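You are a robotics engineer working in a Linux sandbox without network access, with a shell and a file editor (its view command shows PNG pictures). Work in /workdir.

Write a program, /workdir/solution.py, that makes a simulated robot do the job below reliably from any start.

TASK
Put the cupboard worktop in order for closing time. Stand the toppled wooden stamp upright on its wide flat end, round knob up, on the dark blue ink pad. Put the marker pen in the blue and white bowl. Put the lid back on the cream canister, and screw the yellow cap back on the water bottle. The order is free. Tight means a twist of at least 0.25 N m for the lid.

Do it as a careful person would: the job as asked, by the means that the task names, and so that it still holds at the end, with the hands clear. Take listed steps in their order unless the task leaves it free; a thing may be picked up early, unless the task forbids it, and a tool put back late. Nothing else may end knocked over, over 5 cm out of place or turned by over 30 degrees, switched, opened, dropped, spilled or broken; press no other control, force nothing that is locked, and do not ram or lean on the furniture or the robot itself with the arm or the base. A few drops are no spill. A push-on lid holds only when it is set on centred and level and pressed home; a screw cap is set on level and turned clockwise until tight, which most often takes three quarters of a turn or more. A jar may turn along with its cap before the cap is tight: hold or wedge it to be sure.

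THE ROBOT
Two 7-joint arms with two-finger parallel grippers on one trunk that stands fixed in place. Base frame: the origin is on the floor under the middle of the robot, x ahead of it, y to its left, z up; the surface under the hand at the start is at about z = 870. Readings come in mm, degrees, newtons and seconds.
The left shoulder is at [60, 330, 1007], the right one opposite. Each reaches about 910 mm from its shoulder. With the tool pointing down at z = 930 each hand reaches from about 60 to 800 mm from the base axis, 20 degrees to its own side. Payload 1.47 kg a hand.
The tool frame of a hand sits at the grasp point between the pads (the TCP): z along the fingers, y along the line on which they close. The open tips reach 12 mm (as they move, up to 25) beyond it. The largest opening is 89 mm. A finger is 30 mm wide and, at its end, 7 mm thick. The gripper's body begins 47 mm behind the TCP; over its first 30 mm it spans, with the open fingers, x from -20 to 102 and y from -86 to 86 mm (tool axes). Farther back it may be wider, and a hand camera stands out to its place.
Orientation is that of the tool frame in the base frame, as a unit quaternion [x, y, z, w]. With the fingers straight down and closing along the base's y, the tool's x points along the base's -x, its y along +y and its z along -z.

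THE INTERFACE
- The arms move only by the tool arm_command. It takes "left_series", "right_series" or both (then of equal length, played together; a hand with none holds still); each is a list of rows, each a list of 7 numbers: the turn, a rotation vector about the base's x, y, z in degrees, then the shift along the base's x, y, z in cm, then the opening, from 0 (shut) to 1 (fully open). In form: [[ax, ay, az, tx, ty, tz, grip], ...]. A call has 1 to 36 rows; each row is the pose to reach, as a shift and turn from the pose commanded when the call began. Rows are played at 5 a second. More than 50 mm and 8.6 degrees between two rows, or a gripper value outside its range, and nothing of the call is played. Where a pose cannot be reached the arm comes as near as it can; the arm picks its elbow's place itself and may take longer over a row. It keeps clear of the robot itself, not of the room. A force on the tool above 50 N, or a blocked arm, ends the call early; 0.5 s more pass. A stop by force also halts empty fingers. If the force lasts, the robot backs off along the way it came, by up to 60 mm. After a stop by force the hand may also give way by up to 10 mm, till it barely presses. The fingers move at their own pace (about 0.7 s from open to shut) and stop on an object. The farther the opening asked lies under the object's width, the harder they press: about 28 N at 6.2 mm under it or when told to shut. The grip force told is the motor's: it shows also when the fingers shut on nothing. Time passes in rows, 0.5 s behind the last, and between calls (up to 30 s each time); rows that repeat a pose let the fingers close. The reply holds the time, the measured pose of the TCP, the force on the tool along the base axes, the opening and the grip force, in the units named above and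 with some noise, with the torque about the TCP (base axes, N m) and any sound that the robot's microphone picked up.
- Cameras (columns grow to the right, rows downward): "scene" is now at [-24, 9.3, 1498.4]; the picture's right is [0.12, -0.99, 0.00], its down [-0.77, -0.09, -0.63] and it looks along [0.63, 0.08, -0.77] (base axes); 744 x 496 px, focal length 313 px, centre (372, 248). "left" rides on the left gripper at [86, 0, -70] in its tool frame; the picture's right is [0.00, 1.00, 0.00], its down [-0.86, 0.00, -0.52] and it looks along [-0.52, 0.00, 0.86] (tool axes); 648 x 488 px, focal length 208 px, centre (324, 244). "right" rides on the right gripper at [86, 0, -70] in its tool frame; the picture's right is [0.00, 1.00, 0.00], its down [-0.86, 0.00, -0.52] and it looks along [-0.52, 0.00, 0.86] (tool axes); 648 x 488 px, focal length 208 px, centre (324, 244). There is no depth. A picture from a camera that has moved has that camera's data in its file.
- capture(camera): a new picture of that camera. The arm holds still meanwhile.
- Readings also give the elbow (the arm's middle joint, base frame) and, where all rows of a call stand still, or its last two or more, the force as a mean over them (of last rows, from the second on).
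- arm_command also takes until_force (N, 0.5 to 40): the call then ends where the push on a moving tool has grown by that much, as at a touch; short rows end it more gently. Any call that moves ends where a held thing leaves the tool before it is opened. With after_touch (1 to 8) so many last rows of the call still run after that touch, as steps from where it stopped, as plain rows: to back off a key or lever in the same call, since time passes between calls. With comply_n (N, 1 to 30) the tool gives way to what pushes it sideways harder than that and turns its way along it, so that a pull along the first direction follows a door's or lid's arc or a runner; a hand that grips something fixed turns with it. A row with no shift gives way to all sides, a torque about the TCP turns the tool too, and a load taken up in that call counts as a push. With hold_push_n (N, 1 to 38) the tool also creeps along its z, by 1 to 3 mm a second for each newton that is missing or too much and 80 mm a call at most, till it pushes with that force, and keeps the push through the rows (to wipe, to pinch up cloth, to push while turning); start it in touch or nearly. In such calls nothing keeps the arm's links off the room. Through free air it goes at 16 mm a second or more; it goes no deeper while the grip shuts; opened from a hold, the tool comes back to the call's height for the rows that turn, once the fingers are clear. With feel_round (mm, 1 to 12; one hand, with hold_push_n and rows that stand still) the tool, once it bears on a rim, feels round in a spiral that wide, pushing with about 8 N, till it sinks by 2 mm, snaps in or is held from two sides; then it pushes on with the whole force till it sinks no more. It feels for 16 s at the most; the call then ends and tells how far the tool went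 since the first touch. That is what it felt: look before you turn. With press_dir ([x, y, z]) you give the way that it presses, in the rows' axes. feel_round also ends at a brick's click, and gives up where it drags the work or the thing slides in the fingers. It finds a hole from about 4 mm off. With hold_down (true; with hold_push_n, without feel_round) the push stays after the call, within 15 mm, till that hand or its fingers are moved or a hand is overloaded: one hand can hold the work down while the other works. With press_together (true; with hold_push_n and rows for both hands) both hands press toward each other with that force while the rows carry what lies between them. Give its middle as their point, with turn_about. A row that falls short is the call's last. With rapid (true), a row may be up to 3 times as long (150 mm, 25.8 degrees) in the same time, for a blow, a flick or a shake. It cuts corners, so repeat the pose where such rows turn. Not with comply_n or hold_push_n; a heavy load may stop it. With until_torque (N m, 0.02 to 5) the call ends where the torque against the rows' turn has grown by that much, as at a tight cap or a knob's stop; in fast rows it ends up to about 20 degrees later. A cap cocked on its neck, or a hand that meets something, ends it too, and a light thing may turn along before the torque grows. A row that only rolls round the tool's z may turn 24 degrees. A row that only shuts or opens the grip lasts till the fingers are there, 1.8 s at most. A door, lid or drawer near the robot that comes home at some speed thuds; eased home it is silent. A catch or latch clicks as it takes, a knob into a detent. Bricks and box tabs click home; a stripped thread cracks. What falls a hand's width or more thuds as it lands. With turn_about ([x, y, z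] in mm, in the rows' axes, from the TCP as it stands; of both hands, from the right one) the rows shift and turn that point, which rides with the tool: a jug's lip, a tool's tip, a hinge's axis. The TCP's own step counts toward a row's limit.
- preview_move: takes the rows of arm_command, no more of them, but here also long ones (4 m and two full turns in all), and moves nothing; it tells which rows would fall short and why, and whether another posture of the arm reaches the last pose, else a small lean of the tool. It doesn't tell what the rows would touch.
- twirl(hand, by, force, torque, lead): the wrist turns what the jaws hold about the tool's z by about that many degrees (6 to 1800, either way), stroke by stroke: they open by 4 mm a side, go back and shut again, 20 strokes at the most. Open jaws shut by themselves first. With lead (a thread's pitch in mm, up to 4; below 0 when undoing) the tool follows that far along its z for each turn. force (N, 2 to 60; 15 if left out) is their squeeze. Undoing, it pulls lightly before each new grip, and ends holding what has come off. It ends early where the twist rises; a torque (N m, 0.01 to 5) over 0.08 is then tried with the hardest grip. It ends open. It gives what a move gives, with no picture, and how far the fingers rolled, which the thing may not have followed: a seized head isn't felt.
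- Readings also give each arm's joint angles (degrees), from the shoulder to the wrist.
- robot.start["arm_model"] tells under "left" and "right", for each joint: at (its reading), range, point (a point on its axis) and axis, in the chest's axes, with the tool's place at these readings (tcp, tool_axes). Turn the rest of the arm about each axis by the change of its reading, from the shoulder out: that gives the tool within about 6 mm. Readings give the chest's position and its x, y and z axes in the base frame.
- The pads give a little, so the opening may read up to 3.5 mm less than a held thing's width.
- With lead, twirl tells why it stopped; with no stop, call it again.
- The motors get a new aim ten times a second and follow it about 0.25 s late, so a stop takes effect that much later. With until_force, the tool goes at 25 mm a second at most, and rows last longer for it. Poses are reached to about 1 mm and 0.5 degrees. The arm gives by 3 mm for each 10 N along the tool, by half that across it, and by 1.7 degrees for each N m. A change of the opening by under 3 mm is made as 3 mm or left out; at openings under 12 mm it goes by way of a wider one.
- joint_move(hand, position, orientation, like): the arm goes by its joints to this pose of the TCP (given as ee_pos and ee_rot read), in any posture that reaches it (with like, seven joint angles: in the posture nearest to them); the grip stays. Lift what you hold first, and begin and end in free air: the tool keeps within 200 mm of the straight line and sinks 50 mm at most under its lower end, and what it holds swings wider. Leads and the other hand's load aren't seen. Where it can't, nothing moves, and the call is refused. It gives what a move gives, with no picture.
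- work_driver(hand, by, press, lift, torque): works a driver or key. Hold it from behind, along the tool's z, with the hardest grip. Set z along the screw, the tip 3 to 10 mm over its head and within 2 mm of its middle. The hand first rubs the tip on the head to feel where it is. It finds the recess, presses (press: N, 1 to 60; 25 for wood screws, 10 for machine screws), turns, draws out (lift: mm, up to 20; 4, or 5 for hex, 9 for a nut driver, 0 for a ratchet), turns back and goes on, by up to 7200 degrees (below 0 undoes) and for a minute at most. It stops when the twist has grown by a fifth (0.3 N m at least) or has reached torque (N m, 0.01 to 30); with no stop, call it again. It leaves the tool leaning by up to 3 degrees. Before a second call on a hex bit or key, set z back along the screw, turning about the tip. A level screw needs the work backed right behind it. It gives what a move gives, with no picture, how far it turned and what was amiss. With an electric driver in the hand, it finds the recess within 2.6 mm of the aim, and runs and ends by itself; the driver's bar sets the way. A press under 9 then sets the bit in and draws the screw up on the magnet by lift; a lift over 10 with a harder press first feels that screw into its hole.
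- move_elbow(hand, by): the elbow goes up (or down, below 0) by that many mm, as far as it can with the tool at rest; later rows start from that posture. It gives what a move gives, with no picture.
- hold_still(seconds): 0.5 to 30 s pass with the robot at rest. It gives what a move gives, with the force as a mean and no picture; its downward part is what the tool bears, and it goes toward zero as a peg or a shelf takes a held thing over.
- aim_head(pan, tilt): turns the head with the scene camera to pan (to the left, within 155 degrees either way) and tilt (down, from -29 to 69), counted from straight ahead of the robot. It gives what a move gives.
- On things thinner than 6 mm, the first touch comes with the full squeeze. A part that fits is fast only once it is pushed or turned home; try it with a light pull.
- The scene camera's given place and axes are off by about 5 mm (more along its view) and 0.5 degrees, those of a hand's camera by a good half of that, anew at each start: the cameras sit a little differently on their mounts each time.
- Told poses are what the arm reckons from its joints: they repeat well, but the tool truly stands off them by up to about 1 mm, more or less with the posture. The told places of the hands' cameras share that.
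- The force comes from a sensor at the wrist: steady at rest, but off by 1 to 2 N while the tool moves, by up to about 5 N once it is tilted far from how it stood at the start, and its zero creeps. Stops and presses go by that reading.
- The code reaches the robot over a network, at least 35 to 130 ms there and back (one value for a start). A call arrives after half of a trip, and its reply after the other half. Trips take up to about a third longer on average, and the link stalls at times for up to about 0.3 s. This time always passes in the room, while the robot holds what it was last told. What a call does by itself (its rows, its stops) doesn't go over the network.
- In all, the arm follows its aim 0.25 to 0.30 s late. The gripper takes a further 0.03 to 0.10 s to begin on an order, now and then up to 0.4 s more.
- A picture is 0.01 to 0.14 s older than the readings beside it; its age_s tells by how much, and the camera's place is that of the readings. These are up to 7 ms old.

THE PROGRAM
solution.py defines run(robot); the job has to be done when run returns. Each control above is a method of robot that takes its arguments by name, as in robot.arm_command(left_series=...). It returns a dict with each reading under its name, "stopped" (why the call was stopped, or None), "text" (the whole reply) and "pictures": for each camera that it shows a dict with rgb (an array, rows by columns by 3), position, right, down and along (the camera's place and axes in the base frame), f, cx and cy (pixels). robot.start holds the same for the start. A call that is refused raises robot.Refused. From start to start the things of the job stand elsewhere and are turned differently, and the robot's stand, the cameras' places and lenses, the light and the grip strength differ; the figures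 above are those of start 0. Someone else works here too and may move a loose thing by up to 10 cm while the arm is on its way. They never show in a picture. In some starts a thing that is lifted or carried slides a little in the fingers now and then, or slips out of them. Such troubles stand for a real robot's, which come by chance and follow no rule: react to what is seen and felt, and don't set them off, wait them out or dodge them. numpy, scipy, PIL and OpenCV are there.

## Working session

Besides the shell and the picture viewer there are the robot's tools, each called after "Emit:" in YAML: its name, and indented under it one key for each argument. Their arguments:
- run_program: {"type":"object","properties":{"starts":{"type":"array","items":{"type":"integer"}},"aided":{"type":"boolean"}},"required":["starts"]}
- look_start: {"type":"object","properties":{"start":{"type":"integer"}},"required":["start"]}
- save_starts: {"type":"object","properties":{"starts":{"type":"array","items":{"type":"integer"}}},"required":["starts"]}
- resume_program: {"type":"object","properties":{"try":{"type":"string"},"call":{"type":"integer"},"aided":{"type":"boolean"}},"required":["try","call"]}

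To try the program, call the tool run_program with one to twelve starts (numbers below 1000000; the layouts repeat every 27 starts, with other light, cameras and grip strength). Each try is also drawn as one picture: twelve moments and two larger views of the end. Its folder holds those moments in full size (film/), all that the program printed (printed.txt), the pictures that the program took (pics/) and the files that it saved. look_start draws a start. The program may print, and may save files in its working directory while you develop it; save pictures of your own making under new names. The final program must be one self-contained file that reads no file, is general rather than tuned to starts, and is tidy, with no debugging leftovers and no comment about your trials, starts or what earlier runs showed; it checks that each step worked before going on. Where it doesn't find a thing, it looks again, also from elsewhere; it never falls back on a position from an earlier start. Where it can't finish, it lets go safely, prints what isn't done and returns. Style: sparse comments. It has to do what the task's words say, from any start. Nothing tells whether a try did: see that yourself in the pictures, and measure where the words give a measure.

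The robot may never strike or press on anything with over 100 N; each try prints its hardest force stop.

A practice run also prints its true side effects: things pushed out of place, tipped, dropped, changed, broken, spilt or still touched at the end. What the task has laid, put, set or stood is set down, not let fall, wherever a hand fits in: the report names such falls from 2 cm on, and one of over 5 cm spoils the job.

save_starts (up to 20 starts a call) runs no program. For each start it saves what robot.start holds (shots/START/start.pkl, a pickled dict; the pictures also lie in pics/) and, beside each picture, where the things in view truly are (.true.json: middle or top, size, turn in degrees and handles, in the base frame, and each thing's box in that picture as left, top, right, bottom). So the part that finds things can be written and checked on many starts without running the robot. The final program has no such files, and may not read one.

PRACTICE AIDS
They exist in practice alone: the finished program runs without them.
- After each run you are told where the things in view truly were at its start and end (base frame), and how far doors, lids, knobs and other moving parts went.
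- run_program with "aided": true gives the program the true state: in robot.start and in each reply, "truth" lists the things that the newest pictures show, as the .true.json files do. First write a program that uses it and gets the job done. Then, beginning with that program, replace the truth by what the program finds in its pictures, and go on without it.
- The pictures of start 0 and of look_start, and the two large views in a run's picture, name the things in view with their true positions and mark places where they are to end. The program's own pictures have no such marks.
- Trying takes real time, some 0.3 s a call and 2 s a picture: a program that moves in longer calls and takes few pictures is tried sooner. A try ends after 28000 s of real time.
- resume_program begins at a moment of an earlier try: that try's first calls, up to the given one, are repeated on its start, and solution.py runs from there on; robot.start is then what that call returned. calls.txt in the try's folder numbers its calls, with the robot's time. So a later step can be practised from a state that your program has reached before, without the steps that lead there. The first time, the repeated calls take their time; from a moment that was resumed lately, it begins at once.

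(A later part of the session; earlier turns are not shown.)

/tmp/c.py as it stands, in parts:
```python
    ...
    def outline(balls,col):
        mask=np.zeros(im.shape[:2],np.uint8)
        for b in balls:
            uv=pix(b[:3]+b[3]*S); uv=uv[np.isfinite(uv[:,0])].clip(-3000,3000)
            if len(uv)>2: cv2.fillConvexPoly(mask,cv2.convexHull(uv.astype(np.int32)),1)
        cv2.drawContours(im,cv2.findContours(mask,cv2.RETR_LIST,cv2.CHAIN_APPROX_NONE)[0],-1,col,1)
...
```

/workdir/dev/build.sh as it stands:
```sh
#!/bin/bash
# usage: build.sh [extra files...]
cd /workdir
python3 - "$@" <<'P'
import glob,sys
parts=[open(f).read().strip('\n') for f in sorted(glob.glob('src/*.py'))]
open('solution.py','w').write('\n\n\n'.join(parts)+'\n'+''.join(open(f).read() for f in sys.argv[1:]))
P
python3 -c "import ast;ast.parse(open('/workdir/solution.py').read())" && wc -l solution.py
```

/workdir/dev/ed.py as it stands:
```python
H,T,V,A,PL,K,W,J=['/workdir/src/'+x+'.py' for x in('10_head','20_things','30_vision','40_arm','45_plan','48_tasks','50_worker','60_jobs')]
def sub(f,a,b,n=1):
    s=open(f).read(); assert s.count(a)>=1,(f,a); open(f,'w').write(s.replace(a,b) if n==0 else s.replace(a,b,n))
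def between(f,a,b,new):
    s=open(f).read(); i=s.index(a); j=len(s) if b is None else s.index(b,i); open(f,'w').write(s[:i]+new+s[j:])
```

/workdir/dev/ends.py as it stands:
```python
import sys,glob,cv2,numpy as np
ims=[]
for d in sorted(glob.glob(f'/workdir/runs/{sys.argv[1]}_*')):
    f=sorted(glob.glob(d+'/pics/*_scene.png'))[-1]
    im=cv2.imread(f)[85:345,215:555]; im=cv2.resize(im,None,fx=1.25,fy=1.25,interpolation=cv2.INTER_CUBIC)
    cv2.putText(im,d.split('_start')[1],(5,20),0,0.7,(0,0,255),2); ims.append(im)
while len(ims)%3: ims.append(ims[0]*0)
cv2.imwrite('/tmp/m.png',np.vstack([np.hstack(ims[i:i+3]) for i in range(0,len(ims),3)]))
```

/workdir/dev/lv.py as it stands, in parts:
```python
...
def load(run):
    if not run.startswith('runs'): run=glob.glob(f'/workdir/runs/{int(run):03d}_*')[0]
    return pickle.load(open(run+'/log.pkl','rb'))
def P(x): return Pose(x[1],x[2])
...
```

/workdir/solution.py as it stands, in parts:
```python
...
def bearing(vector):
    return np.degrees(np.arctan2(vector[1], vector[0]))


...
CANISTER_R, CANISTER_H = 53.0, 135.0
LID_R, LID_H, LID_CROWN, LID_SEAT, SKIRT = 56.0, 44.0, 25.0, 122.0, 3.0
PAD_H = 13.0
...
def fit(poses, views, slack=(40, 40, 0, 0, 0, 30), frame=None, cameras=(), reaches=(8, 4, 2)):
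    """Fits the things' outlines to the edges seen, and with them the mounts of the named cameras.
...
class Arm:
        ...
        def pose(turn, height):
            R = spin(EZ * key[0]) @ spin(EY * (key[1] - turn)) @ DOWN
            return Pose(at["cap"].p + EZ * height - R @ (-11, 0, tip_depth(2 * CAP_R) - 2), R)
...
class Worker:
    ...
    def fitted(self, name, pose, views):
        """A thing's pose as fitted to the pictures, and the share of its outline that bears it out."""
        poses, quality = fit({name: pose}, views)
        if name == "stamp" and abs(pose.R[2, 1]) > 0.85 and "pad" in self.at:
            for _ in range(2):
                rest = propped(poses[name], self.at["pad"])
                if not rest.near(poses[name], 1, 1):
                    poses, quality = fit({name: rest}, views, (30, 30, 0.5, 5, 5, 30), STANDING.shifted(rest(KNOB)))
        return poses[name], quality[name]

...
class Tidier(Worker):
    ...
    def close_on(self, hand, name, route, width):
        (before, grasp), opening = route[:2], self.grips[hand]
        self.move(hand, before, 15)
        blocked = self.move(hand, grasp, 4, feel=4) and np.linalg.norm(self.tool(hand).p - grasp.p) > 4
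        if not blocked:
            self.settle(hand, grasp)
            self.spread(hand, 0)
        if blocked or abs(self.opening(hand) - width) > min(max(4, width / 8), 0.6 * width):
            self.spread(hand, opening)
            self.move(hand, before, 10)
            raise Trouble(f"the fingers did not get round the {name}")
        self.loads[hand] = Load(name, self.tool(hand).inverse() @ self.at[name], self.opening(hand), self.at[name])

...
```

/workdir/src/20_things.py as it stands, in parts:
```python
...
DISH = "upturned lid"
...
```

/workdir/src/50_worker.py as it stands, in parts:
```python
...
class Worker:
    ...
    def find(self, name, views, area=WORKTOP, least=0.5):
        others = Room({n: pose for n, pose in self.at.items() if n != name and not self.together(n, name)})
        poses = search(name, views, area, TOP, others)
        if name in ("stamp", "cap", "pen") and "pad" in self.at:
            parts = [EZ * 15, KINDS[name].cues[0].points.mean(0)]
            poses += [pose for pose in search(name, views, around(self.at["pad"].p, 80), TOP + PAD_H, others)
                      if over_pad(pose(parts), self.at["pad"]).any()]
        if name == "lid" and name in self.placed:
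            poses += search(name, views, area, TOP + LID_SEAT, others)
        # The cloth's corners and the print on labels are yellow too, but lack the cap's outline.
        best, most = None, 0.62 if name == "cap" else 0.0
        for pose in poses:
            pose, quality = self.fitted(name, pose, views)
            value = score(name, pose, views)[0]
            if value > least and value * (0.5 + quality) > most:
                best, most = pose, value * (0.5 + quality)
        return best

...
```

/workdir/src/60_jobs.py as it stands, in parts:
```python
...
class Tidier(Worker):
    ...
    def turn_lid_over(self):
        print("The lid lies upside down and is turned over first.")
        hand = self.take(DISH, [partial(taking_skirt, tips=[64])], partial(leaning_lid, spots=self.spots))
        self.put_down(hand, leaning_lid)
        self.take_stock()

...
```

```bash
cd /workdir/dev; python3 - <<'E'
from ed import *
sub(W,'''        # The cloth's corners and the print on labels are yellow too, but lack the cap's outline.
        best, most = None, 0.62 if name == "cap" else 0.0
''','''        # Other things have the colours of the cap and the lid too, but lack their outlines.
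        best, most = None, {"cap": 0.62, "lid": 0.55, DISH: 0.8}.get(name, 0.0)
''')
sub(J,'''partial(taking_skirt, tips=[64])''','''partial(taking_skirt, tips=(64, 54))''')
E
cd ..; dev/build.sh dev/log.py /tmp/res.py
```

```text
1939 solution.py
```

Emit:
resume_program:
  try: "053_start414"
  call: 77
  aided: true

```text
start 414: the program ran to its end; ended at 485 s after 169 calls; force stops 0; side effects: none; picture: runs/056_start414/film.png
truly, at the start (base frame, mm): rubber stamp middle [464.0, 308.0, 886.0], turned 28.0 degrees; ink pad middle [400.0, 198.0, 876.0], turned 45.0 degrees; water bottle middle [547.0, 75.0, 976.0], turned 55.0 degrees; canister middle [358.0, -178.0, 937.0], turned -165.0 degrees; marker pen middle [361.0, -94.0, 879.0], turned -1.0 degrees; cereal bowl middle [803.0, -69.0, 904.0], turned -18.0 degrees; lid middle [400.0, 0.0, 876.0], turned 90.0 degrees
truly, at the end (base frame, mm): rubber stamp middle [399.0, 198.0, 922.0], turned 175.0 degrees; ink pad middle [400.0, 198.0, 876.0], turned 45.0 degrees; water bottle middle [547.0, 75.0, 976.0], turned 55.0 degrees; canister middle [359.0, -178.0, 937.0], turned -165.0 degrees; marker pen middle [798.0, -63.0, 928.0], turned 169.0 degrees; cereal bowl middle [803.0, -69.0, 904.0], turned -18.0 degrees; lid middle [359.0, -178.0, 1014.0], turned -61.0 degrees; spray bottle trigger middle [720.0, 207.0, 1095.0], turned to -0.0 degrees (shut 0.0, open 20.0); lid middle [547.0, 75.0, 1080.0], turned -178.0 degrees; roll of bin bags middle [544.0, 280.0, 896.0], turned 90.0 degrees; microfibre cloth middle [499.0, 571.0, 873.0], its own corners [[673.0, 410.0, 873.0], [658.0, 734.0, 873.0], [335.0, 725.0, 874.0], [350.0, 402.0, 873.0]], 100% lying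 open
truly, parts that move: spray bottle trigger turns from 0 (shut) to 20 (open) degrees: -0 at the start, -0 to -0 on the way, -0 at the end; right store cupboard door turns from 0 (shut) to 108 (open) degrees: 0 at the start, 0 to 0 on the way, 0 at the end
The lid lies upside down and is turned over first.
{'pen', 'cap', 'stamp', 'lid'}
```

```bash
cd /workdir; python3 dev/lv.py runs/056_start414 t 17 62 | grep -v "capture\|> park" | cut -c1-150 | awk '!/arm_com . \[4[0-9][0-9]\.[0-9], -?[0-9.]+, 12[0-9][0-9]/'; python3 dev/ends.py 053
```

```text
   > turn_lid_over
   > take upturned lid
   > approach right upturned lid
 21 t 224.2 arm_com r [563.6, -185.2, 970.6] F[0.3, 0.4, 0.2] op23.7   
      located upturned lid [ 582.4 -109.   892. ]
 23 t 237.4 [cpu 12] arm_com r [563.1, -185.1, 1020.8] F[0.2, 0.2, 0.4] op23.7   
 24 t 238.4 arm_com r [570.1, -191.5, 1020.9] F[0.3, 0.4, 0.3] op23.7   
 27 t 240.4 arm_com r [570.1, -191.3, 970.8] F[0.4, 0.3, 0.3] op23.7   
      located upturned lid [ 584.3 -111.   892. ]
 29 t 252.4 [cpu 11] arm_com r [569.7, -191.3, 1020.9] F[0.4, 0.2, 0.3] op23.7   
 30 t 253.4 arm_com r [569.8, -193.5, 1020.6] F[0.4, 0.3, 0.5] op23.7   
 33 t 255.5 arm_com r [570.0, -192.8, 970.8] F[0.4, 0.4, 0.4] op23.7   
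      located upturned lid [ 583.  -111.8  892. ]
   > close_on right upturned lid 3.0
 35 t 256.6 arm_com r [561.3, -192.3, 970.5] F[0.3, 0.2, 0.2] op23.7   
 36 t 261.0 arm_com r [539.0, -142.3, 931.2] F[0.4, 0.3, 0.3] op23.7 until_force=4  
 37 t 262.4 arm_com r [539.1, -142.3, 931.5] F[0.5, 0.3, 1.4] op1.6   
 38 t 264.0 arm_com r [539.5, -142.3, 966.4] F[0.4, 0.4, -0.3] op1.6   
      load [  8.8 -52.7  17.6] [-21.1  51.4 -41.4] upturned lid [ 583.3 -111.8  926.7] lean 179.8 
   > put_down right
 40 t 268.9 arm_com r [520.6, -122.7, 968.8] F[-1.3, 0.4, -1.7] op1.6   
 43 t 271.9 arm_com r [520.4, -122.7, 923.9] F[-1.3, 0.6, -1.6] op1.6 until_force=5  
 44 t 274.9 arm_com r [520.4, -121.5, 905.7] F[-1.2, 0.7, -0.1] op1.6 until_force=4 stopped in row 13 (right hand): the force on the tool changed by a
 45 t 276.1 arm_com r [520.4, -122.4, 905.6] F[-1.5, 0.3, -1.3] op18.7   
 46 t 278.1 arm_com r [492.2, -74.6, 926.1] F[-1.3, 0.3, -1.0] op18.7   
   > take_stock
```

View /tmp/m.png

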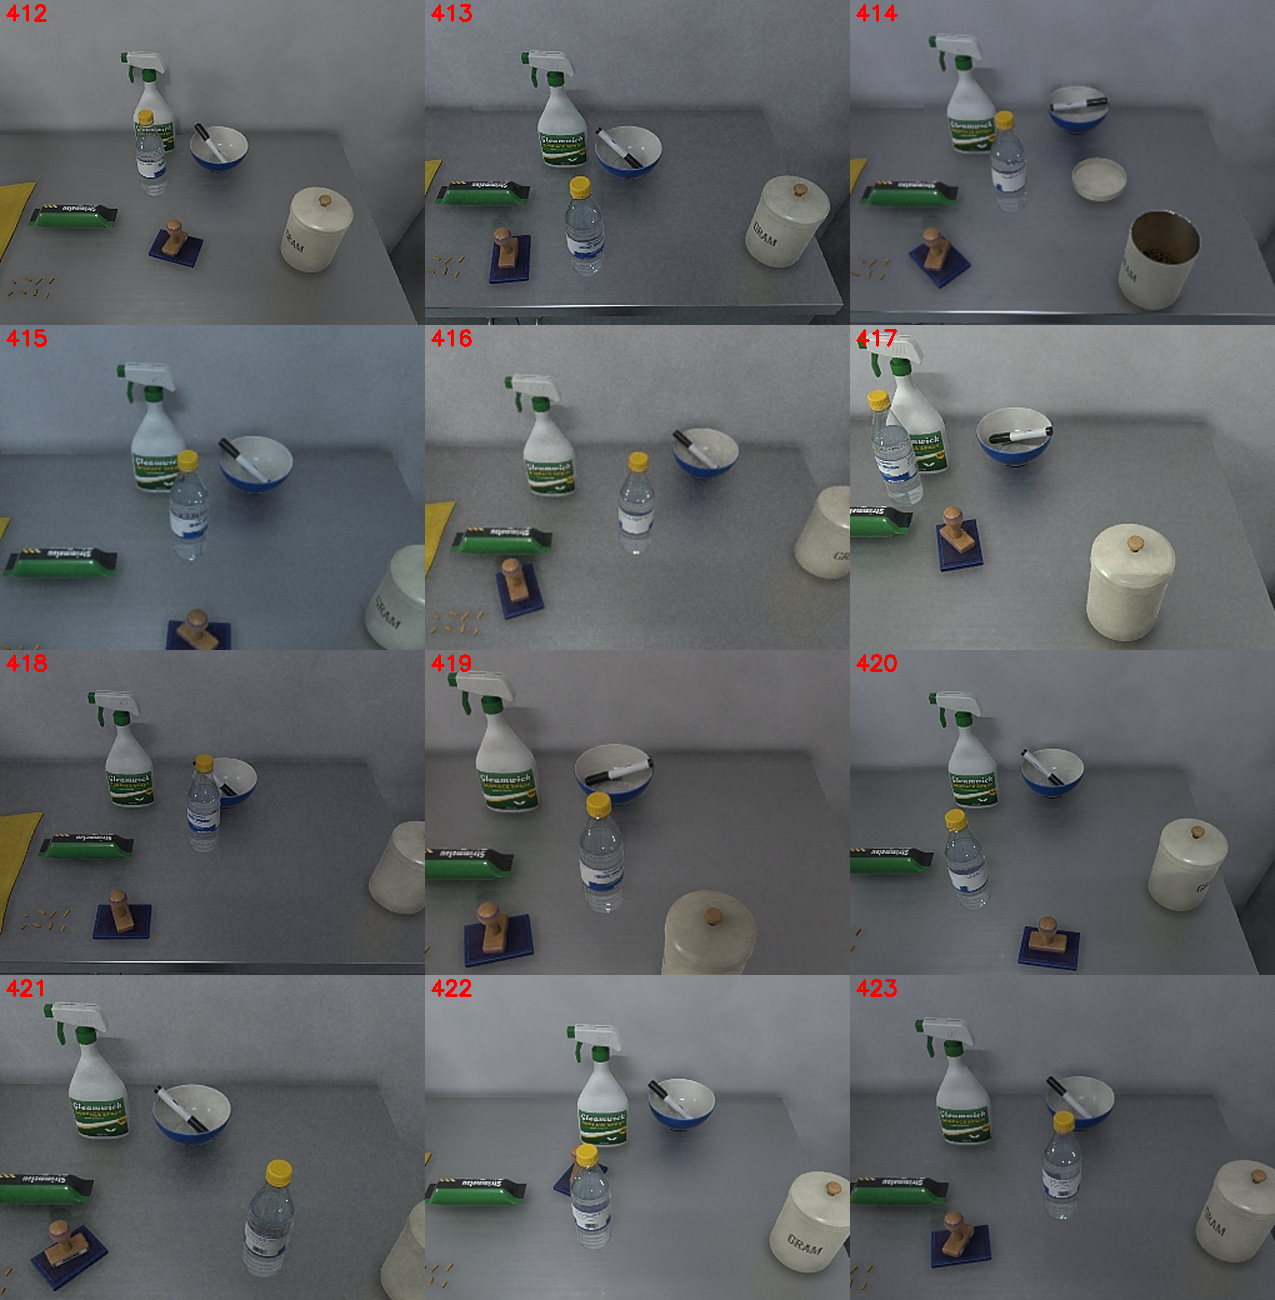

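```bash
cd /workdir; python3 - <<'E'
import sys; sys.path.insert(0,'dev')
from rs import *
L=load('runs/056_start414')
for e in L:
    if e['kind']=='out' and e['fn'] in('locate','take_stock') and DISH in e['at']:
        p=P(e['at'][DISH]); print(e['fn'],p.p,bearing(p.R[:,0]))
E
cd dev; python3 - <<'E'
from ed import *
sub(W,'''        poses, quality = fit({name: pose}, views)
        if name == "stamp" and abs''','''        balanced = name == DISH and pose.lean > 170
        poses, quality = fit({name: pose}, views, (40, 40, 0, 0, 0, 0 if balanced else 30))
        if name == "stamp" and abs''')
sub(T,"122.0, 3.0","122.0, 2.6")
sub(J,"0.6 * width):","0.7 * width):")
E
cd ..; dev/build.sh; python3 dev/unused.py | tail -3; awk 'length>120' solution.py; cp solution.py /tmp/sol_v057.py; rm -rf /tmp/src_v057; cp -r src /tmp/src_v057
```

```text
take_stock [ 581.4 -104.   914. ] -18.29829188546343
locate [ 582.4 -109.   914. ] 1.0536449882845498
locate [ 584.3 -111.   914. ] -15.441406517791224
locate [ 583.  -111.8  914. ] -20.25260909656216
1885 solution.py
name row 357
long []
['print("The cap lies upside down and is turned over first.")', 'print("The lid lies upside down and is turned over first.")', 'print(f"The {name} is laid out in a clear place first.")', 'print(f"Trouble: {trouble}.")', 'print(f"Not done: the {name} is not {wanted}.")']
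```

Emit:
run_program:
  starts: [424,425,426,427,428,429,430,431,432,433,434,435]

```text
start 424: the program ran to its end; ended at 327 s after 157 calls; force stops 0; side effects: none; picture: runs/057_start424/film.png
truly, at the start (base frame, mm): rubber stamp middle [319.0, 265.0, 886.0], turned 100.0 degrees; ink pad middle [560.0, 180.0, 876.0], turned -60.0 degrees; water bottle middle [401.0, 120.0, 976.0], turned -96.0 degrees; canister middle [282.0, -247.0, 937.0], turned 117.0 degrees; marker pen middle [469.0, -231.0, 879.0], turned -168.0 degrees; cereal bowl middle [564.0, -39.0, 904.0], turned -65.0 degrees; lid middle [394.0, -50.0, 876.0], turned 90.0 degrees; lid middle [614.0, -250.0, 892.0], turned 90.0 degrees
truly, at the end (base frame, mm): rubber stamp middle [559.0, 182.0, 922.0], turned 170.0 degrees; ink pad middle [560.0, 180.0, 876.0], turned -60.0 degrees; water bottle middle [401.0, 121.0, 976.0], turned -98.0 degrees; canister middle [282.0, -247.0, 937.0], turned 117.0 degrees; marker pen middle [582.0, -26.0, 919.0], turned -150.0 degrees; cereal bowl middle [564.0, -39.0, 904.0], turned -65.0 degrees; lid middle [282.0, -247.0, 1013.0], turned 103.0 degrees; lid middle [401.0, 121.0, 1080.0], turned -143.0 degrees; roll of bin bags middle [444.0, 280.0, 896.0], turned 90.0 degrees; microfibre cloth middle [399.0, 571.0, 873.0], its own corners [[573.0, 410.0, 873.0], [558.0, 734.0, 873.0], [235.0, 725.0, 874.0], [250.0, 402.0, 873.0]], 100% lying open; spray bottle trigger middle [714.0, 157.0, 1095.0], turned to -0.0 degrees (shut 0.0, open 20.0)
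truly, parts that move: spray bottle trigger turns from 0 (shut) to 20 (open) degrees: -0 at the start, -0 to -0 on the way, -0 at the end; right store cupboard door turns from 0 (shut) to 108 (open) degrees: 0 at the start, 0 to 0 on the way, 0 at the end

start 425: the program ran to its end; ended at 406 s after 190 calls; force stops 0; side effects: none; picture: runs/057_start425/film.png
truly, at the start (base frame, mm): rubber stamp middle [419.0, 315.0, 886.0], turned 100.0 degrees; ink pad middle [352.0, 197.0, 876.0], turned -45.0 degrees; water bottle middle [461.0, 36.0, 976.0], turned 128.0 degrees; canister middle [413.0, -200.0, 937.0], turned -90.0 degrees; marker pen middle [323.0, -192.0, 879.0], turned 78.0 degrees; cereal bowl middle [804.0, -52.0, 904.0], turned 131.0 degrees; spray bottle trigger middle [673.0, 207.0, 1095.0], turned to -0.0 degrees (shut 0.0, open 20.0); lid middle [353.0, 0.0, 876.0], turned 90.0 degrees; spray bottle middle [673.0, 171.0, 1005.0], turned -90.0 degrees; roll of bin bags middle [544.0, 330.0, 896.0], turned 90.0 degrees; lid middle [573.0, -200.0, 892.0], turned 90.0 degrees
truly, at the end (base frame, mm): rubber stamp middle [352.0, 197.0, 922.0], turned -37.0 degrees; ink pad middle [352.0, 197.0, 876.0], turned -45.0 degrees; water bottle middle [461.0, 36.0, 976.0], turned 125.0 degrees; canister middle [414.0, -199.0, 937.0], turned -90.0 degrees; marker pen middle [820.0, -37.0, 919.0], turned 46.0 degrees; cereal bowl middle [804.0, -52.0, 904.0], turned 131.0 degrees; lid middle [414.0, -199.0, 1013.0], turned 89.0 degrees; spray bottle trigger middle [673.0, 207.0, 1095.0], turned to -0.0 degrees (shut 0.0, open 20.0); sev crumb middle [399.0, 391.0, 872.0], turned -117.0 degrees; sev crumb middle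 [366.0, 417.0, 872.0], turned 147.0 degrees; sev crumb middle [370.0, 393.0, 872.0], turned -114.0 degrees; sev crumb middle [394.0, 370.0, 872.0], turned 149.0 degrees; sev crumb middle [370.0, 367.0, 872.0], turned 180.0 degrees; roll of bin bags middle [544.0, 330.0, 896.0], turned 90.0 degrees; lid middle [461.0, 36.0, 1080.0], turned -84.0 degrees
truly, parts that move: spray bottle trigger turns from 0 (shut) to 20 (open) degrees: -0 at the start, -0 to -0 on the way, -0 at the end; right store cupboard door turns from 0 (shut) to 108 (open) degrees: 0 at the start, 0 to 0 on the way, 0 at the end
Trouble: the pen slipped out of the fingers.

start 426: the program ran to its end; ended at 393 s after 186 calls; force stops 0; side effects: none; picture: runs/057_start426/film.png
truly, at the start (base frame, mm): rubber stamp middle [369.0, 315.0, 886.0], turned 100.0 degrees; ink pad middle [286.0, 231.0, 876.0], turned 106.0 degrees; water bottle middle [408.0, 165.0, 976.0], turned 63.0 degrees; canister middle [320.0, -251.0, 937.0], turned -176.0 degrees; marker pen middle [373.0, -75.0, 879.0], turned -97.0 degrees; cereal bowl middle [708.0, -59.0, 904.0], turned 139.0 degrees; lid middle [312.0, 0.0, 876.0], turned 90.0 degrees; lid middle [532.0, -200.0, 892.0], turned 90.0 degrees; spray bottle trigger middle [632.0, 207.0, 1095.0], turned to -0.0 degrees (shut 0.0, open 20.0)
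truly, at the end (base frame, mm): rubber stamp middle [286.0, 231.0, 922.0], turned -5.0 degrees; ink pad middle [286.0, 231.0, 876.0], turned 106.0 degrees; water bottle middle [407.0, 165.0, 976.0], turned 64.0 degrees; canister middle [320.0, -251.0, 937.0], turned -176.0 degrees; marker pen middle [721.0, -41.0, 919.0], turned 59.0 degrees; cereal bowl middle [708.0, -59.0, 904.0], turned 139.0 degrees; lid middle [407.0, 165.0, 1080.0], turned 35.0 degrees; lid middle [320.0, -251.0, 1013.0], turned 105.0 degrees; spray bottle trigger middle [632.0, 207.0, 1095.0], turned to -0.0 degrees (shut 0.0, open 20.0); roll of bin bags middle [494.0, 330.0, 896.0], turned 90.0 degrees; sev crumb middle [349.0, 391.0, 872.0], turned -117.0 degrees; sev crumb middle [344.0, 370.0, 872.0], turned 149.0 degrees; sev crumb middle [320.0, 393.0, 872.0], turned -114.0 degrees; sev crumb middle [316.0, 417.0, 872.0], turned 147.0 degrees; microfibre cloth middle [449.0, 621.0, 873.0], its own corners [[623.0, 460.0, 873.0], [608.0, 784.0, 873.0], [285.0, 775.0, 874.0], [300.0, 452.0, 873.0]], 100% lying open
truly, parts that move: spray bottle trigger turns from 0 (shut) to 20 (open) degrees: -0 at the start, -0 to -0 on the way, -0 at the end; right store cupboard door turns from 0 (shut) to 108 (open) degrees: 0 at the start, 0 to 0 on the way, 0 at the end
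Trouble: the fingers did not get round the stamp.

start 427: the program ran to its end; ended at 333 s after 170 calls; force stops 0; side effects: none; picture: runs/057_start427/film.png
truly, at the start (base frame, mm): rubber stamp middle [421.0, 328.0, 886.0], turned 81.0 degrees; ink pad middle [323.0, 280.0, 876.0], turned 176.0 degrees; water bottle middle [495.0, 67.0, 976.0], turned -85.0 degrees; canister middle [435.0, -260.0, 937.0], turned 80.0 degrees; marker pen middle [356.0, -121.0, 879.0], turned -21.0 degrees; cereal bowl middle [716.0, -56.0, 904.0], turned -43.0 degrees; lid middle [350.0, -41.0, 876.0], turned 90.0 degrees; spray bottle trigger middle [670.0, 166.0, 1095.0], turned to -0.0 degrees (shut 0.0, open 20.0)
truly, at the end (base frame, mm): rubber stamp middle [323.0, 279.0, 922.0], turned -4.0 degrees; ink pad middle [323.0, 280.0, 876.0], turned 176.0 degrees; water bottle middle [495.0, 67.0, 976.0], turned -85.0 degrees; canister middle [436.0, -260.0, 937.0], turned 80.0 degrees; marker pen middle [730.0, -35.0, 920.0], turned 59.0 degrees; cereal bowl middle [716.0, -56.0, 904.0], turned -43.0 degrees; lid middle [436.0, -260.0, 1014.0], turned 90.0 degrees; roll of bin bags middle [494.0, 330.0, 896.0], turned 90.0 degrees; spray bottle trigger middle [670.0, 166.0, 1095.0], turned to -0.0 degrees (shut 0.0, open 20.0); lid middle [495.0, 67.0, 1080.0], turned -175.0 degrees; sev crumb middle [344.0, 370.0, 872.0], turned 149.0 degrees; microfibre cloth middle [449.0, 621.0, 873.0], its own corners [[623.0, 460.0, 873.0], [608.0, 784.0, 873.0], [285.0, 775.0, 874.0], [300.0, 452.0, 873.0]], 100% lying open
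truly, parts that move: spray bottle trigger turns from 0 (shut) to 20 (open) degrees: -0 at the start, -0 to -0 on the way, -0 at the end; right store cupboard door turns from 0 (shut) to 108 (open) degrees: 0 at the start, 0 to 0 on the way, 0 at the end

start 428: the program ran to its end; ended at 323 s after 159 calls; force stops 0; side effects: none; picture: runs/057_start428/film.png
truly, at the start (base frame, mm): rubber stamp middle [367.0, 316.0, 886.0], turned 96.0 degrees; ink pad middle [372.0, 247.0, 876.0], turned 163.0 degrees; water bottle middle [555.0, 4.0, 976.0], turned -162.0 degrees; canister middle [441.0, -121.0, 937.0], turned -18.0 degrees; marker pen middle [345.0, -189.0, 879.0], turned 95.0 degrees; cereal bowl middle [722.0, -5.0, 904.0], turned 157.0 degrees; spray bottle trigger middle [714.0, 207.0, 1095.0], turned to -0.0 degrees (shut 0.0, open 20.0); lid middle [394.0, 0.0, 876.0], turned 90.0 degrees; roll of bin bags middle [494.0, 330.0, 896.0], turned 90.0 degrees
truly, at the end (base frame, mm): rubber stamp middle [372.0, 247.0, 922.0], turned -168.0 degrees; ink pad middle [372.0, 247.0, 876.0], turned 163.0 degrees; water bottle middle [555.0, 4.0, 976.0], turned -161.0 degrees; canister middle [441.0, -121.0, 937.0], turned -18.0 degrees; marker pen middle [735.0, 13.0, 919.0], turned 57.0 degrees; cereal bowl middle [722.0, -5.0, 904.0], turned 157.0 degrees; roll of bin bags middle [494.0, 330.0, 896.0], turned 90.0 degrees; lid middle [441.0, -121.0, 1013.0], turned 105.0 degrees; spray bottle trigger middle [714.0, 207.0, 1095.0], turned to -0.0 degrees (shut 0.0, open 20.0); microfibre cloth middle [449.0, 621.0, 873.0], its own corners [[623.0, 460.0, 873.0], [608.0, 784.0, 873.0], [285.0, 775.0, 874.0],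 [300.0, 452.0, 873.0]], 100% lying open
truly, parts that move: spray bottle trigger turns from 0 (shut) to 20 (open) degrees: -0 at the start, -0 to -0 on the way, -0 at the end; right store cupboard door turns from 0 (shut) to 108 (open) degrees: 0 at the start, 0 to 0 on the way, 0 at the end

start 429: the program ran to its end; ended at 422 s after 191 calls; force stops 0; side effects: none; picture: runs/057_start429/film.png
truly, at the start (base frame, mm): rubber stamp middle [419.0, 265.0, 886.0], turned 100.0 degrees; ink pad middle [408.0, 80.0, 876.0], turned -145.0 degrees; water bottle middle [615.0, 44.0, 976.0], turned 62.0 degrees; canister middle [423.0, -313.0, 937.0], turned -108.0 degrees; marker pen middle [403.0, -174.0, 879.0], turned -167.0 degrees; cereal bowl middle [798.0, -32.0, 904.0], turned 84.0 degrees; lid middle [486.0, -50.0, 876.0], turned 90.0 degrees
truly, at the end (base frame, mm): rubber stamp middle [409.0, 79.0, 922.0], turned 35.0 degrees; ink pad middle [408.0, 80.0, 876.0], turned -145.0 degrees; water bottle middle [615.0, 44.0, 976.0], turned 62.0 degrees; canister middle [424.0, -313.0, 937.0], turned -108.0 degrees; marker pen middle [815.0, -15.0, 918.0], turned -135.0 degrees; cereal bowl middle [798.0, -32.0, 904.0], turned 83.0 degrees; lid middle [424.0, -313.0, 1012.0], turned 90.0 degrees; roll of bin bags middle [544.0, 280.0, 896.0], turned 90.0 degrees; microfibre cloth middle [499.0, 571.0, 873.0], its own corners [[673.0, 410.0, 873.0], [658.0, 734.0, 873.0], [335.0, 725.0, 874.0], [350.0, 402.0, 873.0]], 100% lying open
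truly, parts that move: spray bottle trigger turns from 0 (shut) to 20 (open) degrees: -0 at the start, -0 to -0 on the way, -0 at the end; right store cupboard door turns from 0 (shut) to 108 (open) degrees: 0 at the start, 0 to 0 on the way, 0 at the end
Trouble: the pen slipped out of the fingers.

start 430: the program ran to its end; ended at 482 s after 216 calls; force stops 0; side effects: none; picture: runs/057_start430/film.png
truly, at the start (base frame, mm): rubber stamp middle [419.0, 215.0, 886.0], turned 100.0 degrees; ink pad middle [372.0, 102.0, 876.0], turned 65.0 degrees; water bottle middle [591.0, 75.0, 976.0], turned 33.0 degrees; canister middle [455.0, -398.0, 937.0], turned -112.0 degrees; marker pen middle [406.0, -95.0, 879.0], turned 179.0 degrees; cereal bowl middle [763.0, -53.0, 904.0], turned -89.0 degrees; lid middle [400.0, -17.0, 876.0], turned 90.0 degrees; lid middle [620.0, -217.0, 892.0], turned 90.0 degrees
truly, at the end (base frame, mm): rubber stamp middle [372.0, 103.0, 922.0], turned -6.0 degrees; ink pad middle [372.0, 102.0, 876.0], turned 64.0 degrees; water bottle middle [591.0, 74.0, 976.0], turned 27.0 degrees; canister middle [456.0, -398.0, 937.0], turned -112.0 degrees; marker pen middle [773.0, -34.0, 920.0], turned -120.0 degrees; cereal bowl middle [763.0, -53.0, 904.0], turned -90.0 degrees; lid middle [456.0, -398.0, 1013.0], turned 75.0 degrees; spray bottle trigger middle [720.0, 189.0, 1095.0], turned to -0.0 degrees (shut 0.0, open 20.0); microfibre cloth middle [499.0, 521.0, 873.0], its own corners [[673.0, 360.0, 873.0], [658.0, 684.0, 873.0], [335.0, 675.0, 874.0], [350.0, 352.0, 873.0]], 100% lying open; lid middle [591.0, 74.0, 1080.0], turned 151.0 degrees; roll of bin bags middle [544.0, 230.0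, 896.0], turned 90.0 degrees
truly, parts that move: spray bottle trigger turns from 0 (shut) to 20 (open) degrees: -0 at the start, -0 to -0 on the way, -0 at the end; right store cupboard door turns from 0 (shut) to 108 (open) degrees: 0 at the start, 0 to 0 on the way, 0 at the end
Trouble: the pen slipped out of the fingers.
Trouble: the pen slipped out of the fingers.

start 431: the program ran to its end; ended at 355 s after 156 calls; force stops 0; side effects: none; picture: runs/057_start431/film.png
truly, at the start (base frame, mm): rubber stamp middle [420.0, 216.0, 897.0], turned 97.0 degrees; ink pad middle [413.0, 198.0, 876.0], turned -83.0 degrees; water bottle middle [388.0, 33.0, 976.0], turned -159.0 degrees; canister middle [426.0, -243.0, 937.0], turned -84.0 degrees; marker pen middle [450.0, -144.0, 879.0], turned -180.0 degrees; cereal bowl middle [657.0, -95.0, 904.0], turned 77.0 degrees; lid middle [350.0, -54.0, 876.0], turned 90.0 degrees; spray bottle trigger middle [670.0, 153.0, 1095.0], turned to -0.0 degrees (shut 0.0, open 20.0); sev crumb middle [344.0, 270.0, 872.0], turned 149.0 degrees; roll of bin bags middle [494.0, 230.0, 896.0], turned 90.0 degrees; lid middle [570.0, -254.0, 892.0], turned 90.0 degrees
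truly, at the end (base frame, mm): rubber stamp middle [414.0, 199.0, 922.0], turned -63.0 degrees; ink pad middle [413.0, 198.0, 876.0], turned -83.0 degrees; water bottle middle [388.0, 33.0, 976.0], turned -159.0 degrees; canister middle [427.0, -243.0, 937.0], turned -84.0 degrees; marker pen middle [652.0, -106.0, 924.0], turned 59.0 degrees; cereal bowl middle [657.0, -95.0, 904.0], turned 76.0 degrees; lid middle [427.0, -243.0, 1014.0], turned 105.0 degrees; spray bottle trigger middle [670.0, 153.0, 1095.0], turned to -0.0 degrees (shut 0.0, open 20.0); microfibre cloth middle [449.0, 521.0, 873.0], its own corners [[623.0, 360.0, 873.0], [608.0, 684.0, 873.0], [285.0, 675.0, 874.0], [300.0, 352.0, 873.0]], 100% lying open; roll of bin bags middle [494.0, 230.0, 896.0], turned 90.0 degrees; lid middle [388.0, 33.0, 1080.0], turned -42.0 degrees
truly, parts that move: spray bottle trigger turns from 0 (shut) to 20 (open) degrees: -0 at the start, -0 to -0 on the way, -0 at the end; right store cupboard door turns from 0 (shut) to 108 (open) degrees: 0 at the start, 0 to 0 on the way, 0 at the end

start 432: the program ran to its end; ended at 314 s after 156 calls; force stops 0; side effects: none; picture: runs/057_start432/film.png
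truly, at the start (base frame, mm): rubber stamp middle [319.0, 265.0, 886.0], turned 100.0 degrees; ink pad middle [305.0, 153.0, 876.0], turned -38.0 degrees; water bottle middle [404.0, 1.0, 976.0], turned 59.0 degrees; canister middle [277.0, -162.0, 937.0], turned -107.0 degrees; marker pen middle [448.0, -368.0, 879.0], turned 174.0 degrees; cereal bowl middle [704.0, -239.0, 904.0], turned -23.0 degrees; spray bottle trigger middle [588.0, 157.0, 1095.0], turned to -0.0 degrees (shut 0.0, open 20.0); lid middle [268.0, -50.0, 876.0], turned 90.0 degrees; lid middle [488.0, -250.0, 892.0], turned 90.0 degrees; spray bottle middle [588.0, 121.0, 1005.0], turned -90.0 degrees; roll of bin bags middle [444.0, 280.0, 896.0], turned 90.0 degrees
truly, at the end (base frame, mm): rubber stamp middle [306.0, 152.0, 922.0], turned 172.0 degrees; ink pad middle [305.0, 153.0, 876.0], turned -38.0 degrees; water bottle middle [404.0, 1.0, 976.0], turned 59.0 degrees; canister middle [278.0, -161.0, 937.0], turned -107.0 degrees; marker pen middle [714.0, -220.0, 919.0], turned -120.0 degrees; cereal bowl middle [704.0, -239.0, 904.0], turned -23.0 degrees; spray bottle trigger middle [588.0, 157.0, 1095.0], turned to -0.0 degrees (shut 0.0, open 20.0); lid middle [278.0, -161.0, 1014.0], turned -180.0 degrees; roll of bin bags middle [444.0, 280.0, 896.0], turned 90.0 degrees; microfibre cloth middle [399.0, 571.0, 873.0], its own corners [[573.0, 411.0, 873.0], [558.0, 734.0, 873.0], [235.0, 725.0, 874.0], [250.0, 402.0, 873.0]], 100% lying open
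truly, parts that move: spray bottle trigger turns from 0 (shut) to 20 (open) degrees: -0 at the start, -0 to -0 on the way, -0 at the end; right store cupboard door turns from 0 (shut) to 108 (open) degrees: 0 at the start, 0 to 0 on the way, 0 at the end

start 433: the program ran to its end; ended at 323 s after 156 calls; force stops 0; side effects: none; picture: runs/057_start433/film.png
truly, at the start (base frame, mm): rubber stamp middle [427.0, 270.0, 886.0], turned 96.0 degrees; ink pad middle [398.0, 192.0, 876.0], turned -51.0 degrees; water bottle middle [599.0, 122.0, 976.0], turned -177.0 degrees; canister middle [497.0, -316.0, 937.0], turned 73.0 degrees; marker pen middle [558.0, -110.0, 879.0], turned -89.0 degrees; cereal bowl middle [761.0, -56.0, 904.0], turned 26.0 degrees; lid middle [466.0, -50.0, 876.0], turned 90.0 degrees
truly, at the end (base frame, mm): rubber stamp middle [399.0, 191.0, 922.0], turned -42.0 degrees; ink pad middle [399.0, 192.0, 876.0], turned -51.0 degrees; water bottle middle [599.0, 122.0, 976.0], turned -177.0 degrees; canister middle [497.0, -316.0, 937.0], turned 73.0 degrees; marker pen middle [772.0, -38.0, 919.0], turned 60.0 degrees; cereal bowl middle [761.0, -56.0, 904.0], turned 26.0 degrees; lid middle [497.0, -316.0, 1013.0], turned 90.0 degrees; lid middle [599.0, 122.0, 1080.0], turned -179.0 degrees; roll of bin bags middle [544.0, 280.0, 896.0], turned 90.0 degrees; microfibre cloth middle [499.0, 571.0, 873.0], its own corners [[673.0, 410.0, 873.0], [658.0, 734.0, 873.0], [335.0, 725.0, 874.0], [350.0, 402.0, 873.0]], 100% lying open
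truly, parts that move: spray bottle trigger turns from 0 (shut) to 20 (open) degrees: -0 at the start, -0 to -0 on the way, -0 at the end; right store cupboard door turns from 0 (shut) to 108 (open) degrees: 0 at the start, 0 to 0 on the way, 0 at the end

start 434: the program ran to its end; ended at 302 s after 160 calls; force stops 0; side effects: none; picture: runs/057_start434/film.png
truly, at the start (base frame, mm): rubber stamp middle [321.0, 235.0, 886.0], turned 80.0 degrees; ink pad middle [282.0, 162.0, 876.0], turned -122.0 degrees; water bottle middle [375.0, -264.0, 976.0], turned -164.0 degrees; canister middle [268.0, -393.0, 937.0], turned -39.0 degrees; marker pen middle [321.0, -43.0, 879.0], turned -92.0 degrees; cereal bowl middle [690.0, -212.0, 904.0], turned -20.0 degrees; spray bottle trigger middle [587.0, 107.0, 1095.0], turned to -0.0 degrees (shut 0.0, open 20.0); lid middle [267.0, -100.0, 876.0], turned 90.0 degrees; spray bottle middle [587.0, 71.0, 1005.0], turned -90.0 degrees; roll of bin bags middle [444.0, 230.0, 896.0], turned 90.0 degrees; sev crumb middle [268.0, 269.0, 872.0], turned -178.0 degrees; sev crumb middle [295.0, 274.0, 872.0], turned 146.0 degrees; lid middle [487.0, -300.0, 892.0], turned 90.0 degrees
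truly, at the end (base frame, mm): rubber stamp middle [282.0, 161.0, 922.0], turned 168.0 degrees; ink pad middle [282.0, 162.0, 876.0], turned -122.0 degrees; water bottle middle [374.0, -264.0, 976.0], turned -164.0 degrees; canister middle [269.0, -393.0, 937.0], turned -39.0 degrees; marker pen middle [702.0, -194.0, 919.0], turned 60.0 degrees; cereal bowl middle [690.0, -212.0, 904.0], turned -20.0 degrees; lid middle [374.0, -264.0, 1080.0], turned -134.0 degrees; lid middle [269.0, -394.0, 1014.0], turned 90.0 degrees; spray bottle trigger middle [587.0, 107.0, 1095.0], turned to -0.0 degrees (shut 0.0, open 20.0); microfibre cloth middle [399.0, 521.0, 873.0], its own corners [[573.0, 361.0, 873.0], [558.0, 684.0, 873.0], [235.0, 675.0, 874.0], [250.0, 352.0, 873.0]], 100% lying open; roll of bin bags middle [444.0, 230.0, 896.0], turned 90.0 degrees
truly, parts that move: spray bottle trigger turns from 0 (shut) to 20 (open) degrees: -0 at the start, -0 to -0 on the way, -0 at the end; right store cupboard door turns from 0 (shut) to 108 (open) degrees: 0 at the start, 0 to 0 on the way, 0 at the end

start 435: the program ran to its end; ended at 346 s after 161 calls; force stops 0; side effects: none; picture: runs/057_start435/film.png
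truly, at the start (base frame, mm): rubber stamp middle [419.0, 215.0, 886.0], turned 100.0 degrees; ink pad middle [359.0, 12.0, 876.0], turned -50.0 degrees; water bottle middle [653.0, -247.0, 976.0], turned -4.0 degrees; canister middle [418.0, -375.0, 937.0], turned 94.0 degrees; marker pen middle [610.0, -132.0, 879.0], turned 38.0 degrees; cereal bowl middle [799.0, -210.0, 904.0], turned 89.0 degrees; spray bottle trigger middle [720.0, 4.0, 1095.0], turned to -0.0 degrees (shut 0.0, open 20.0); lid middle [400.0, -202.0, 876.0], turned 90.0 degrees
truly, at the end (base frame, mm): rubber stamp middle [359.0, 12.0, 922.0], turned -40.0 degrees; ink pad middle [359.0, 12.0, 876.0], turned -50.0 degrees; water bottle middle [654.0, -247.0, 976.0], turned -3.0 degrees; canister middle [420.0, -374.0, 937.0], turned 94.0 degrees; marker pen middle [800.0, -198.0, 923.0], turned -90.0 degrees; cereal bowl middle [799.0, -210.0, 904.0], turned 89.0 degrees; lid middle [420.0, -374.0, 1013.0], turned 89.0 degrees; lid middle [653.0, -247.0, 1080.0], turned -160.0 degrees; microfibre cloth middle [499.0, 521.0, 873.0], its own corners [[673.0, 361.0, 873.0], [658.0, 684.0, 873.0], [335.0, 675.0, 874.0], [350.0, 352.0, 873.0]], 100% lying open; roll of bin bags middle [544.0, 230.0, 896.0], turned 90.0 degrees
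truly, parts that move: spray bottle trigger turns from 0 (shut) to 20 (open) degrees: -0 at the start, -0 to -0 on the way, -0 at the end; right store cupboard door turns from 0 (shut) to 108 (open) degrees: 0 at the start, 0 to 0 on the way, 0 at the end
```

```bash
cd /workdir; python3 dev/ends.py 057; for s in 425 429 430; do echo == $s; cat runs/057_start$s/printed.txt; done; ls runs/057_start430/pics | grep png | tr '\n' ' '
```

```text
== 425
Trouble: the pen slipped out of the fingers.
== 429
Trouble: the pen slipped out of the fingers.
== 430
Trouble: the pen slipped out of the fingers.
Trouble: the pen slipped out of the fingers.
000_left.png 000_right.png 000_scene.png 009_scene.png 010_left.png 011_right.png 015_left.png 021_right.png 027_right.png 028_scene.png 030_right.png 034_right.png 040_left.png 041_scene.png 043_left.png 049_left.png 053_left.png 054_scene.png 055_left.png 060_left.png 064_left.png 079_scene.png 080_left.png 081_right.png 083_right.png 084_scene.png 086_right.png 092_right.png 095_right.png 096_scene.png 097_right.png 103_right.png 113_scene.png 114_left.png 115_right.png 118_right.png 119_scene.png 121_right.png 128_right.png 133_scene.png 134_left.png 135_right.png 138_left.png 143_right.png 149_right.png 150_scene.png 152_right.png 157_right.png 162_scene.png 163_left.png 164_right.png 167_left.png 172_right.png 179_right.png 180_scene.png 182_right.png 187_right.png 190_right.png 191_scene.png 192_right.png 201_scene.png 202_left.png 203_right.png 206_left.png 211_right.png 214_scene.png 215_left.png 216_right.png 218_right.png 219_scene.png 221_right.png 226_right.png 229_right.png 230_scene.png 231_right.png 234_right.png 237_right.png 240_scene.png 241_left.png 242_right.png 
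```

View /tmp/m.png

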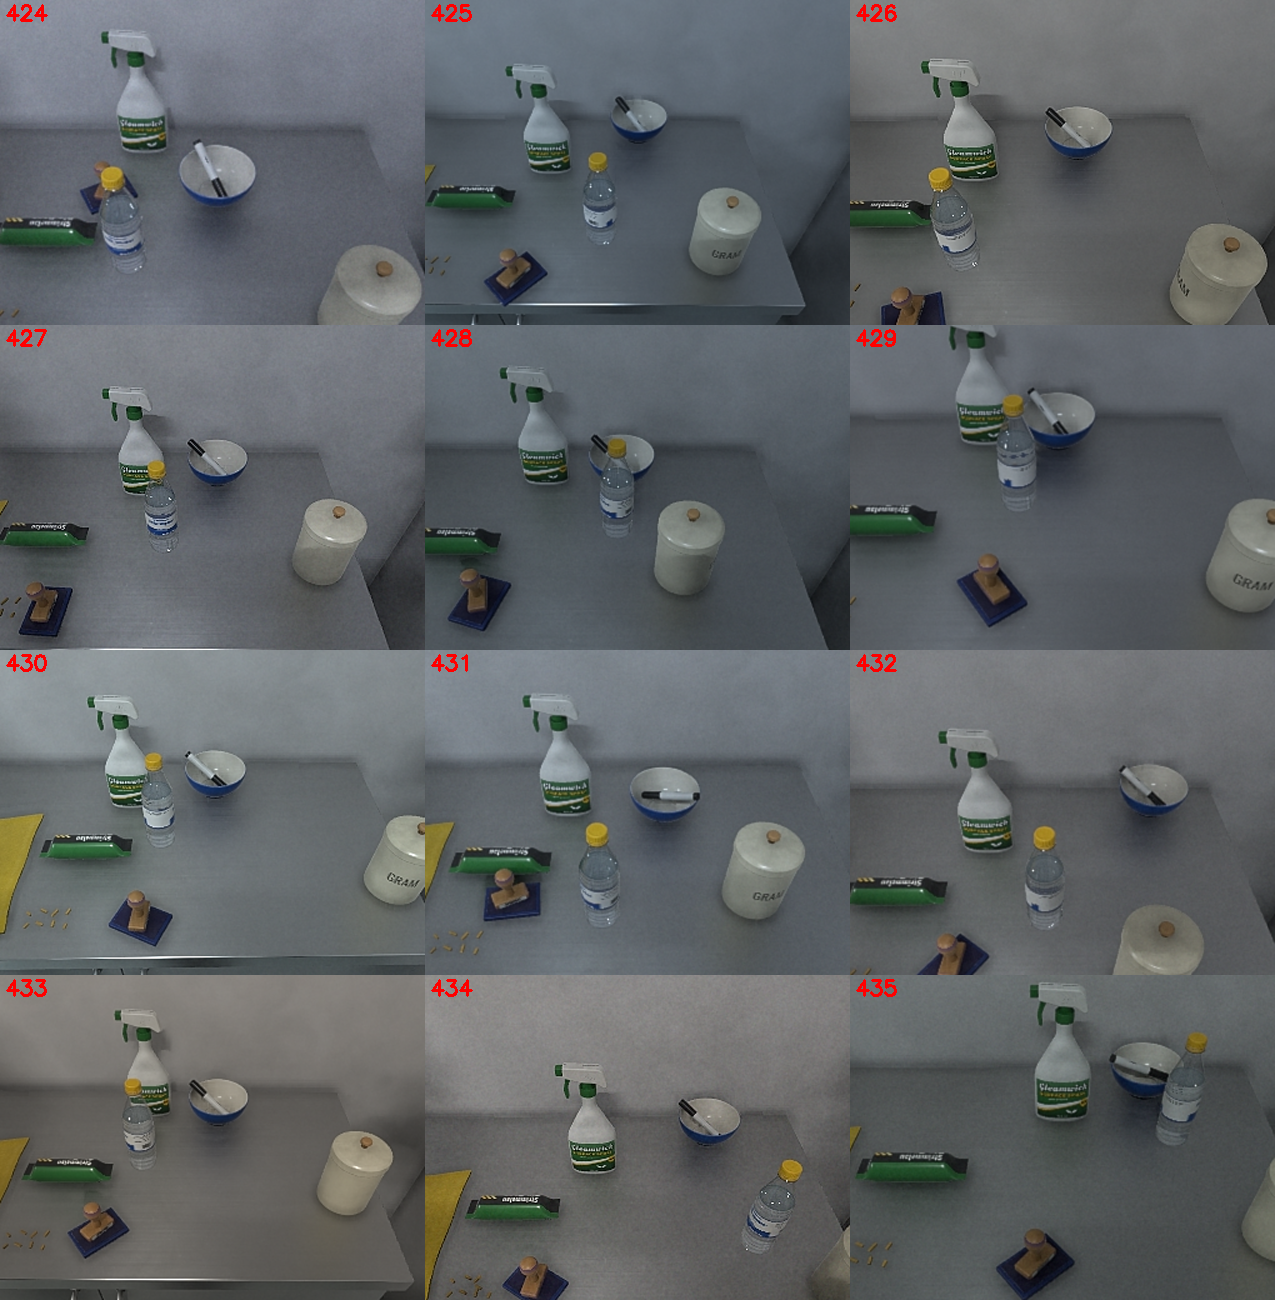

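```bash
cd /workdir; for r in 057_start426 053_start423 053_start420; do ls runs/$r/pics | grep png | tail -28 | tr '\n' ' '; echo; done
```

```text
128_right.png 131_right.png 135_scene.png 136_left.png 137_right.png 141_left.png 142_scene.png 144_left.png 154_scene.png 155_left.png 156_right.png 159_left.png 164_right.png 171_right.png 172_scene.png 174_right.png 179_right.png 184_right.png 185_scene.png 187_right.png 195_scene.png 196_left.png 197_right.png 200_left.png 205_right.png 208_scene.png 209_left.png 210_right.png 
136_right.png 139_right.png 143_scene.png 144_left.png 145_right.png 149_right.png 150_scene.png 152_right.png 162_scene.png 163_left.png 164_right.png 167_left.png 172_right.png 179_right.png 180_scene.png 182_right.png 187_right.png 189_right.png 190_scene.png 191_right.png 200_scene.png 201_left.png 202_right.png 205_left.png 210_right.png 213_scene.png 214_left.png 215_right.png 
138_right.png 139_scene.png 141_right.png 146_right.png 150_right.png 151_scene.png 153_right.png 156_right.png 159_right.png 163_right.png 166_scene.png 167_left.png 168_right.png 171_right.png 172_scene.png 174_right.png 179_right.png 183_right.png 184_scene.png 186_right.png 196_scene.png 197_left.png 198_right.png 201_left.png 206_right.png 209_scene.png 210_left.png 211_right.png 
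```

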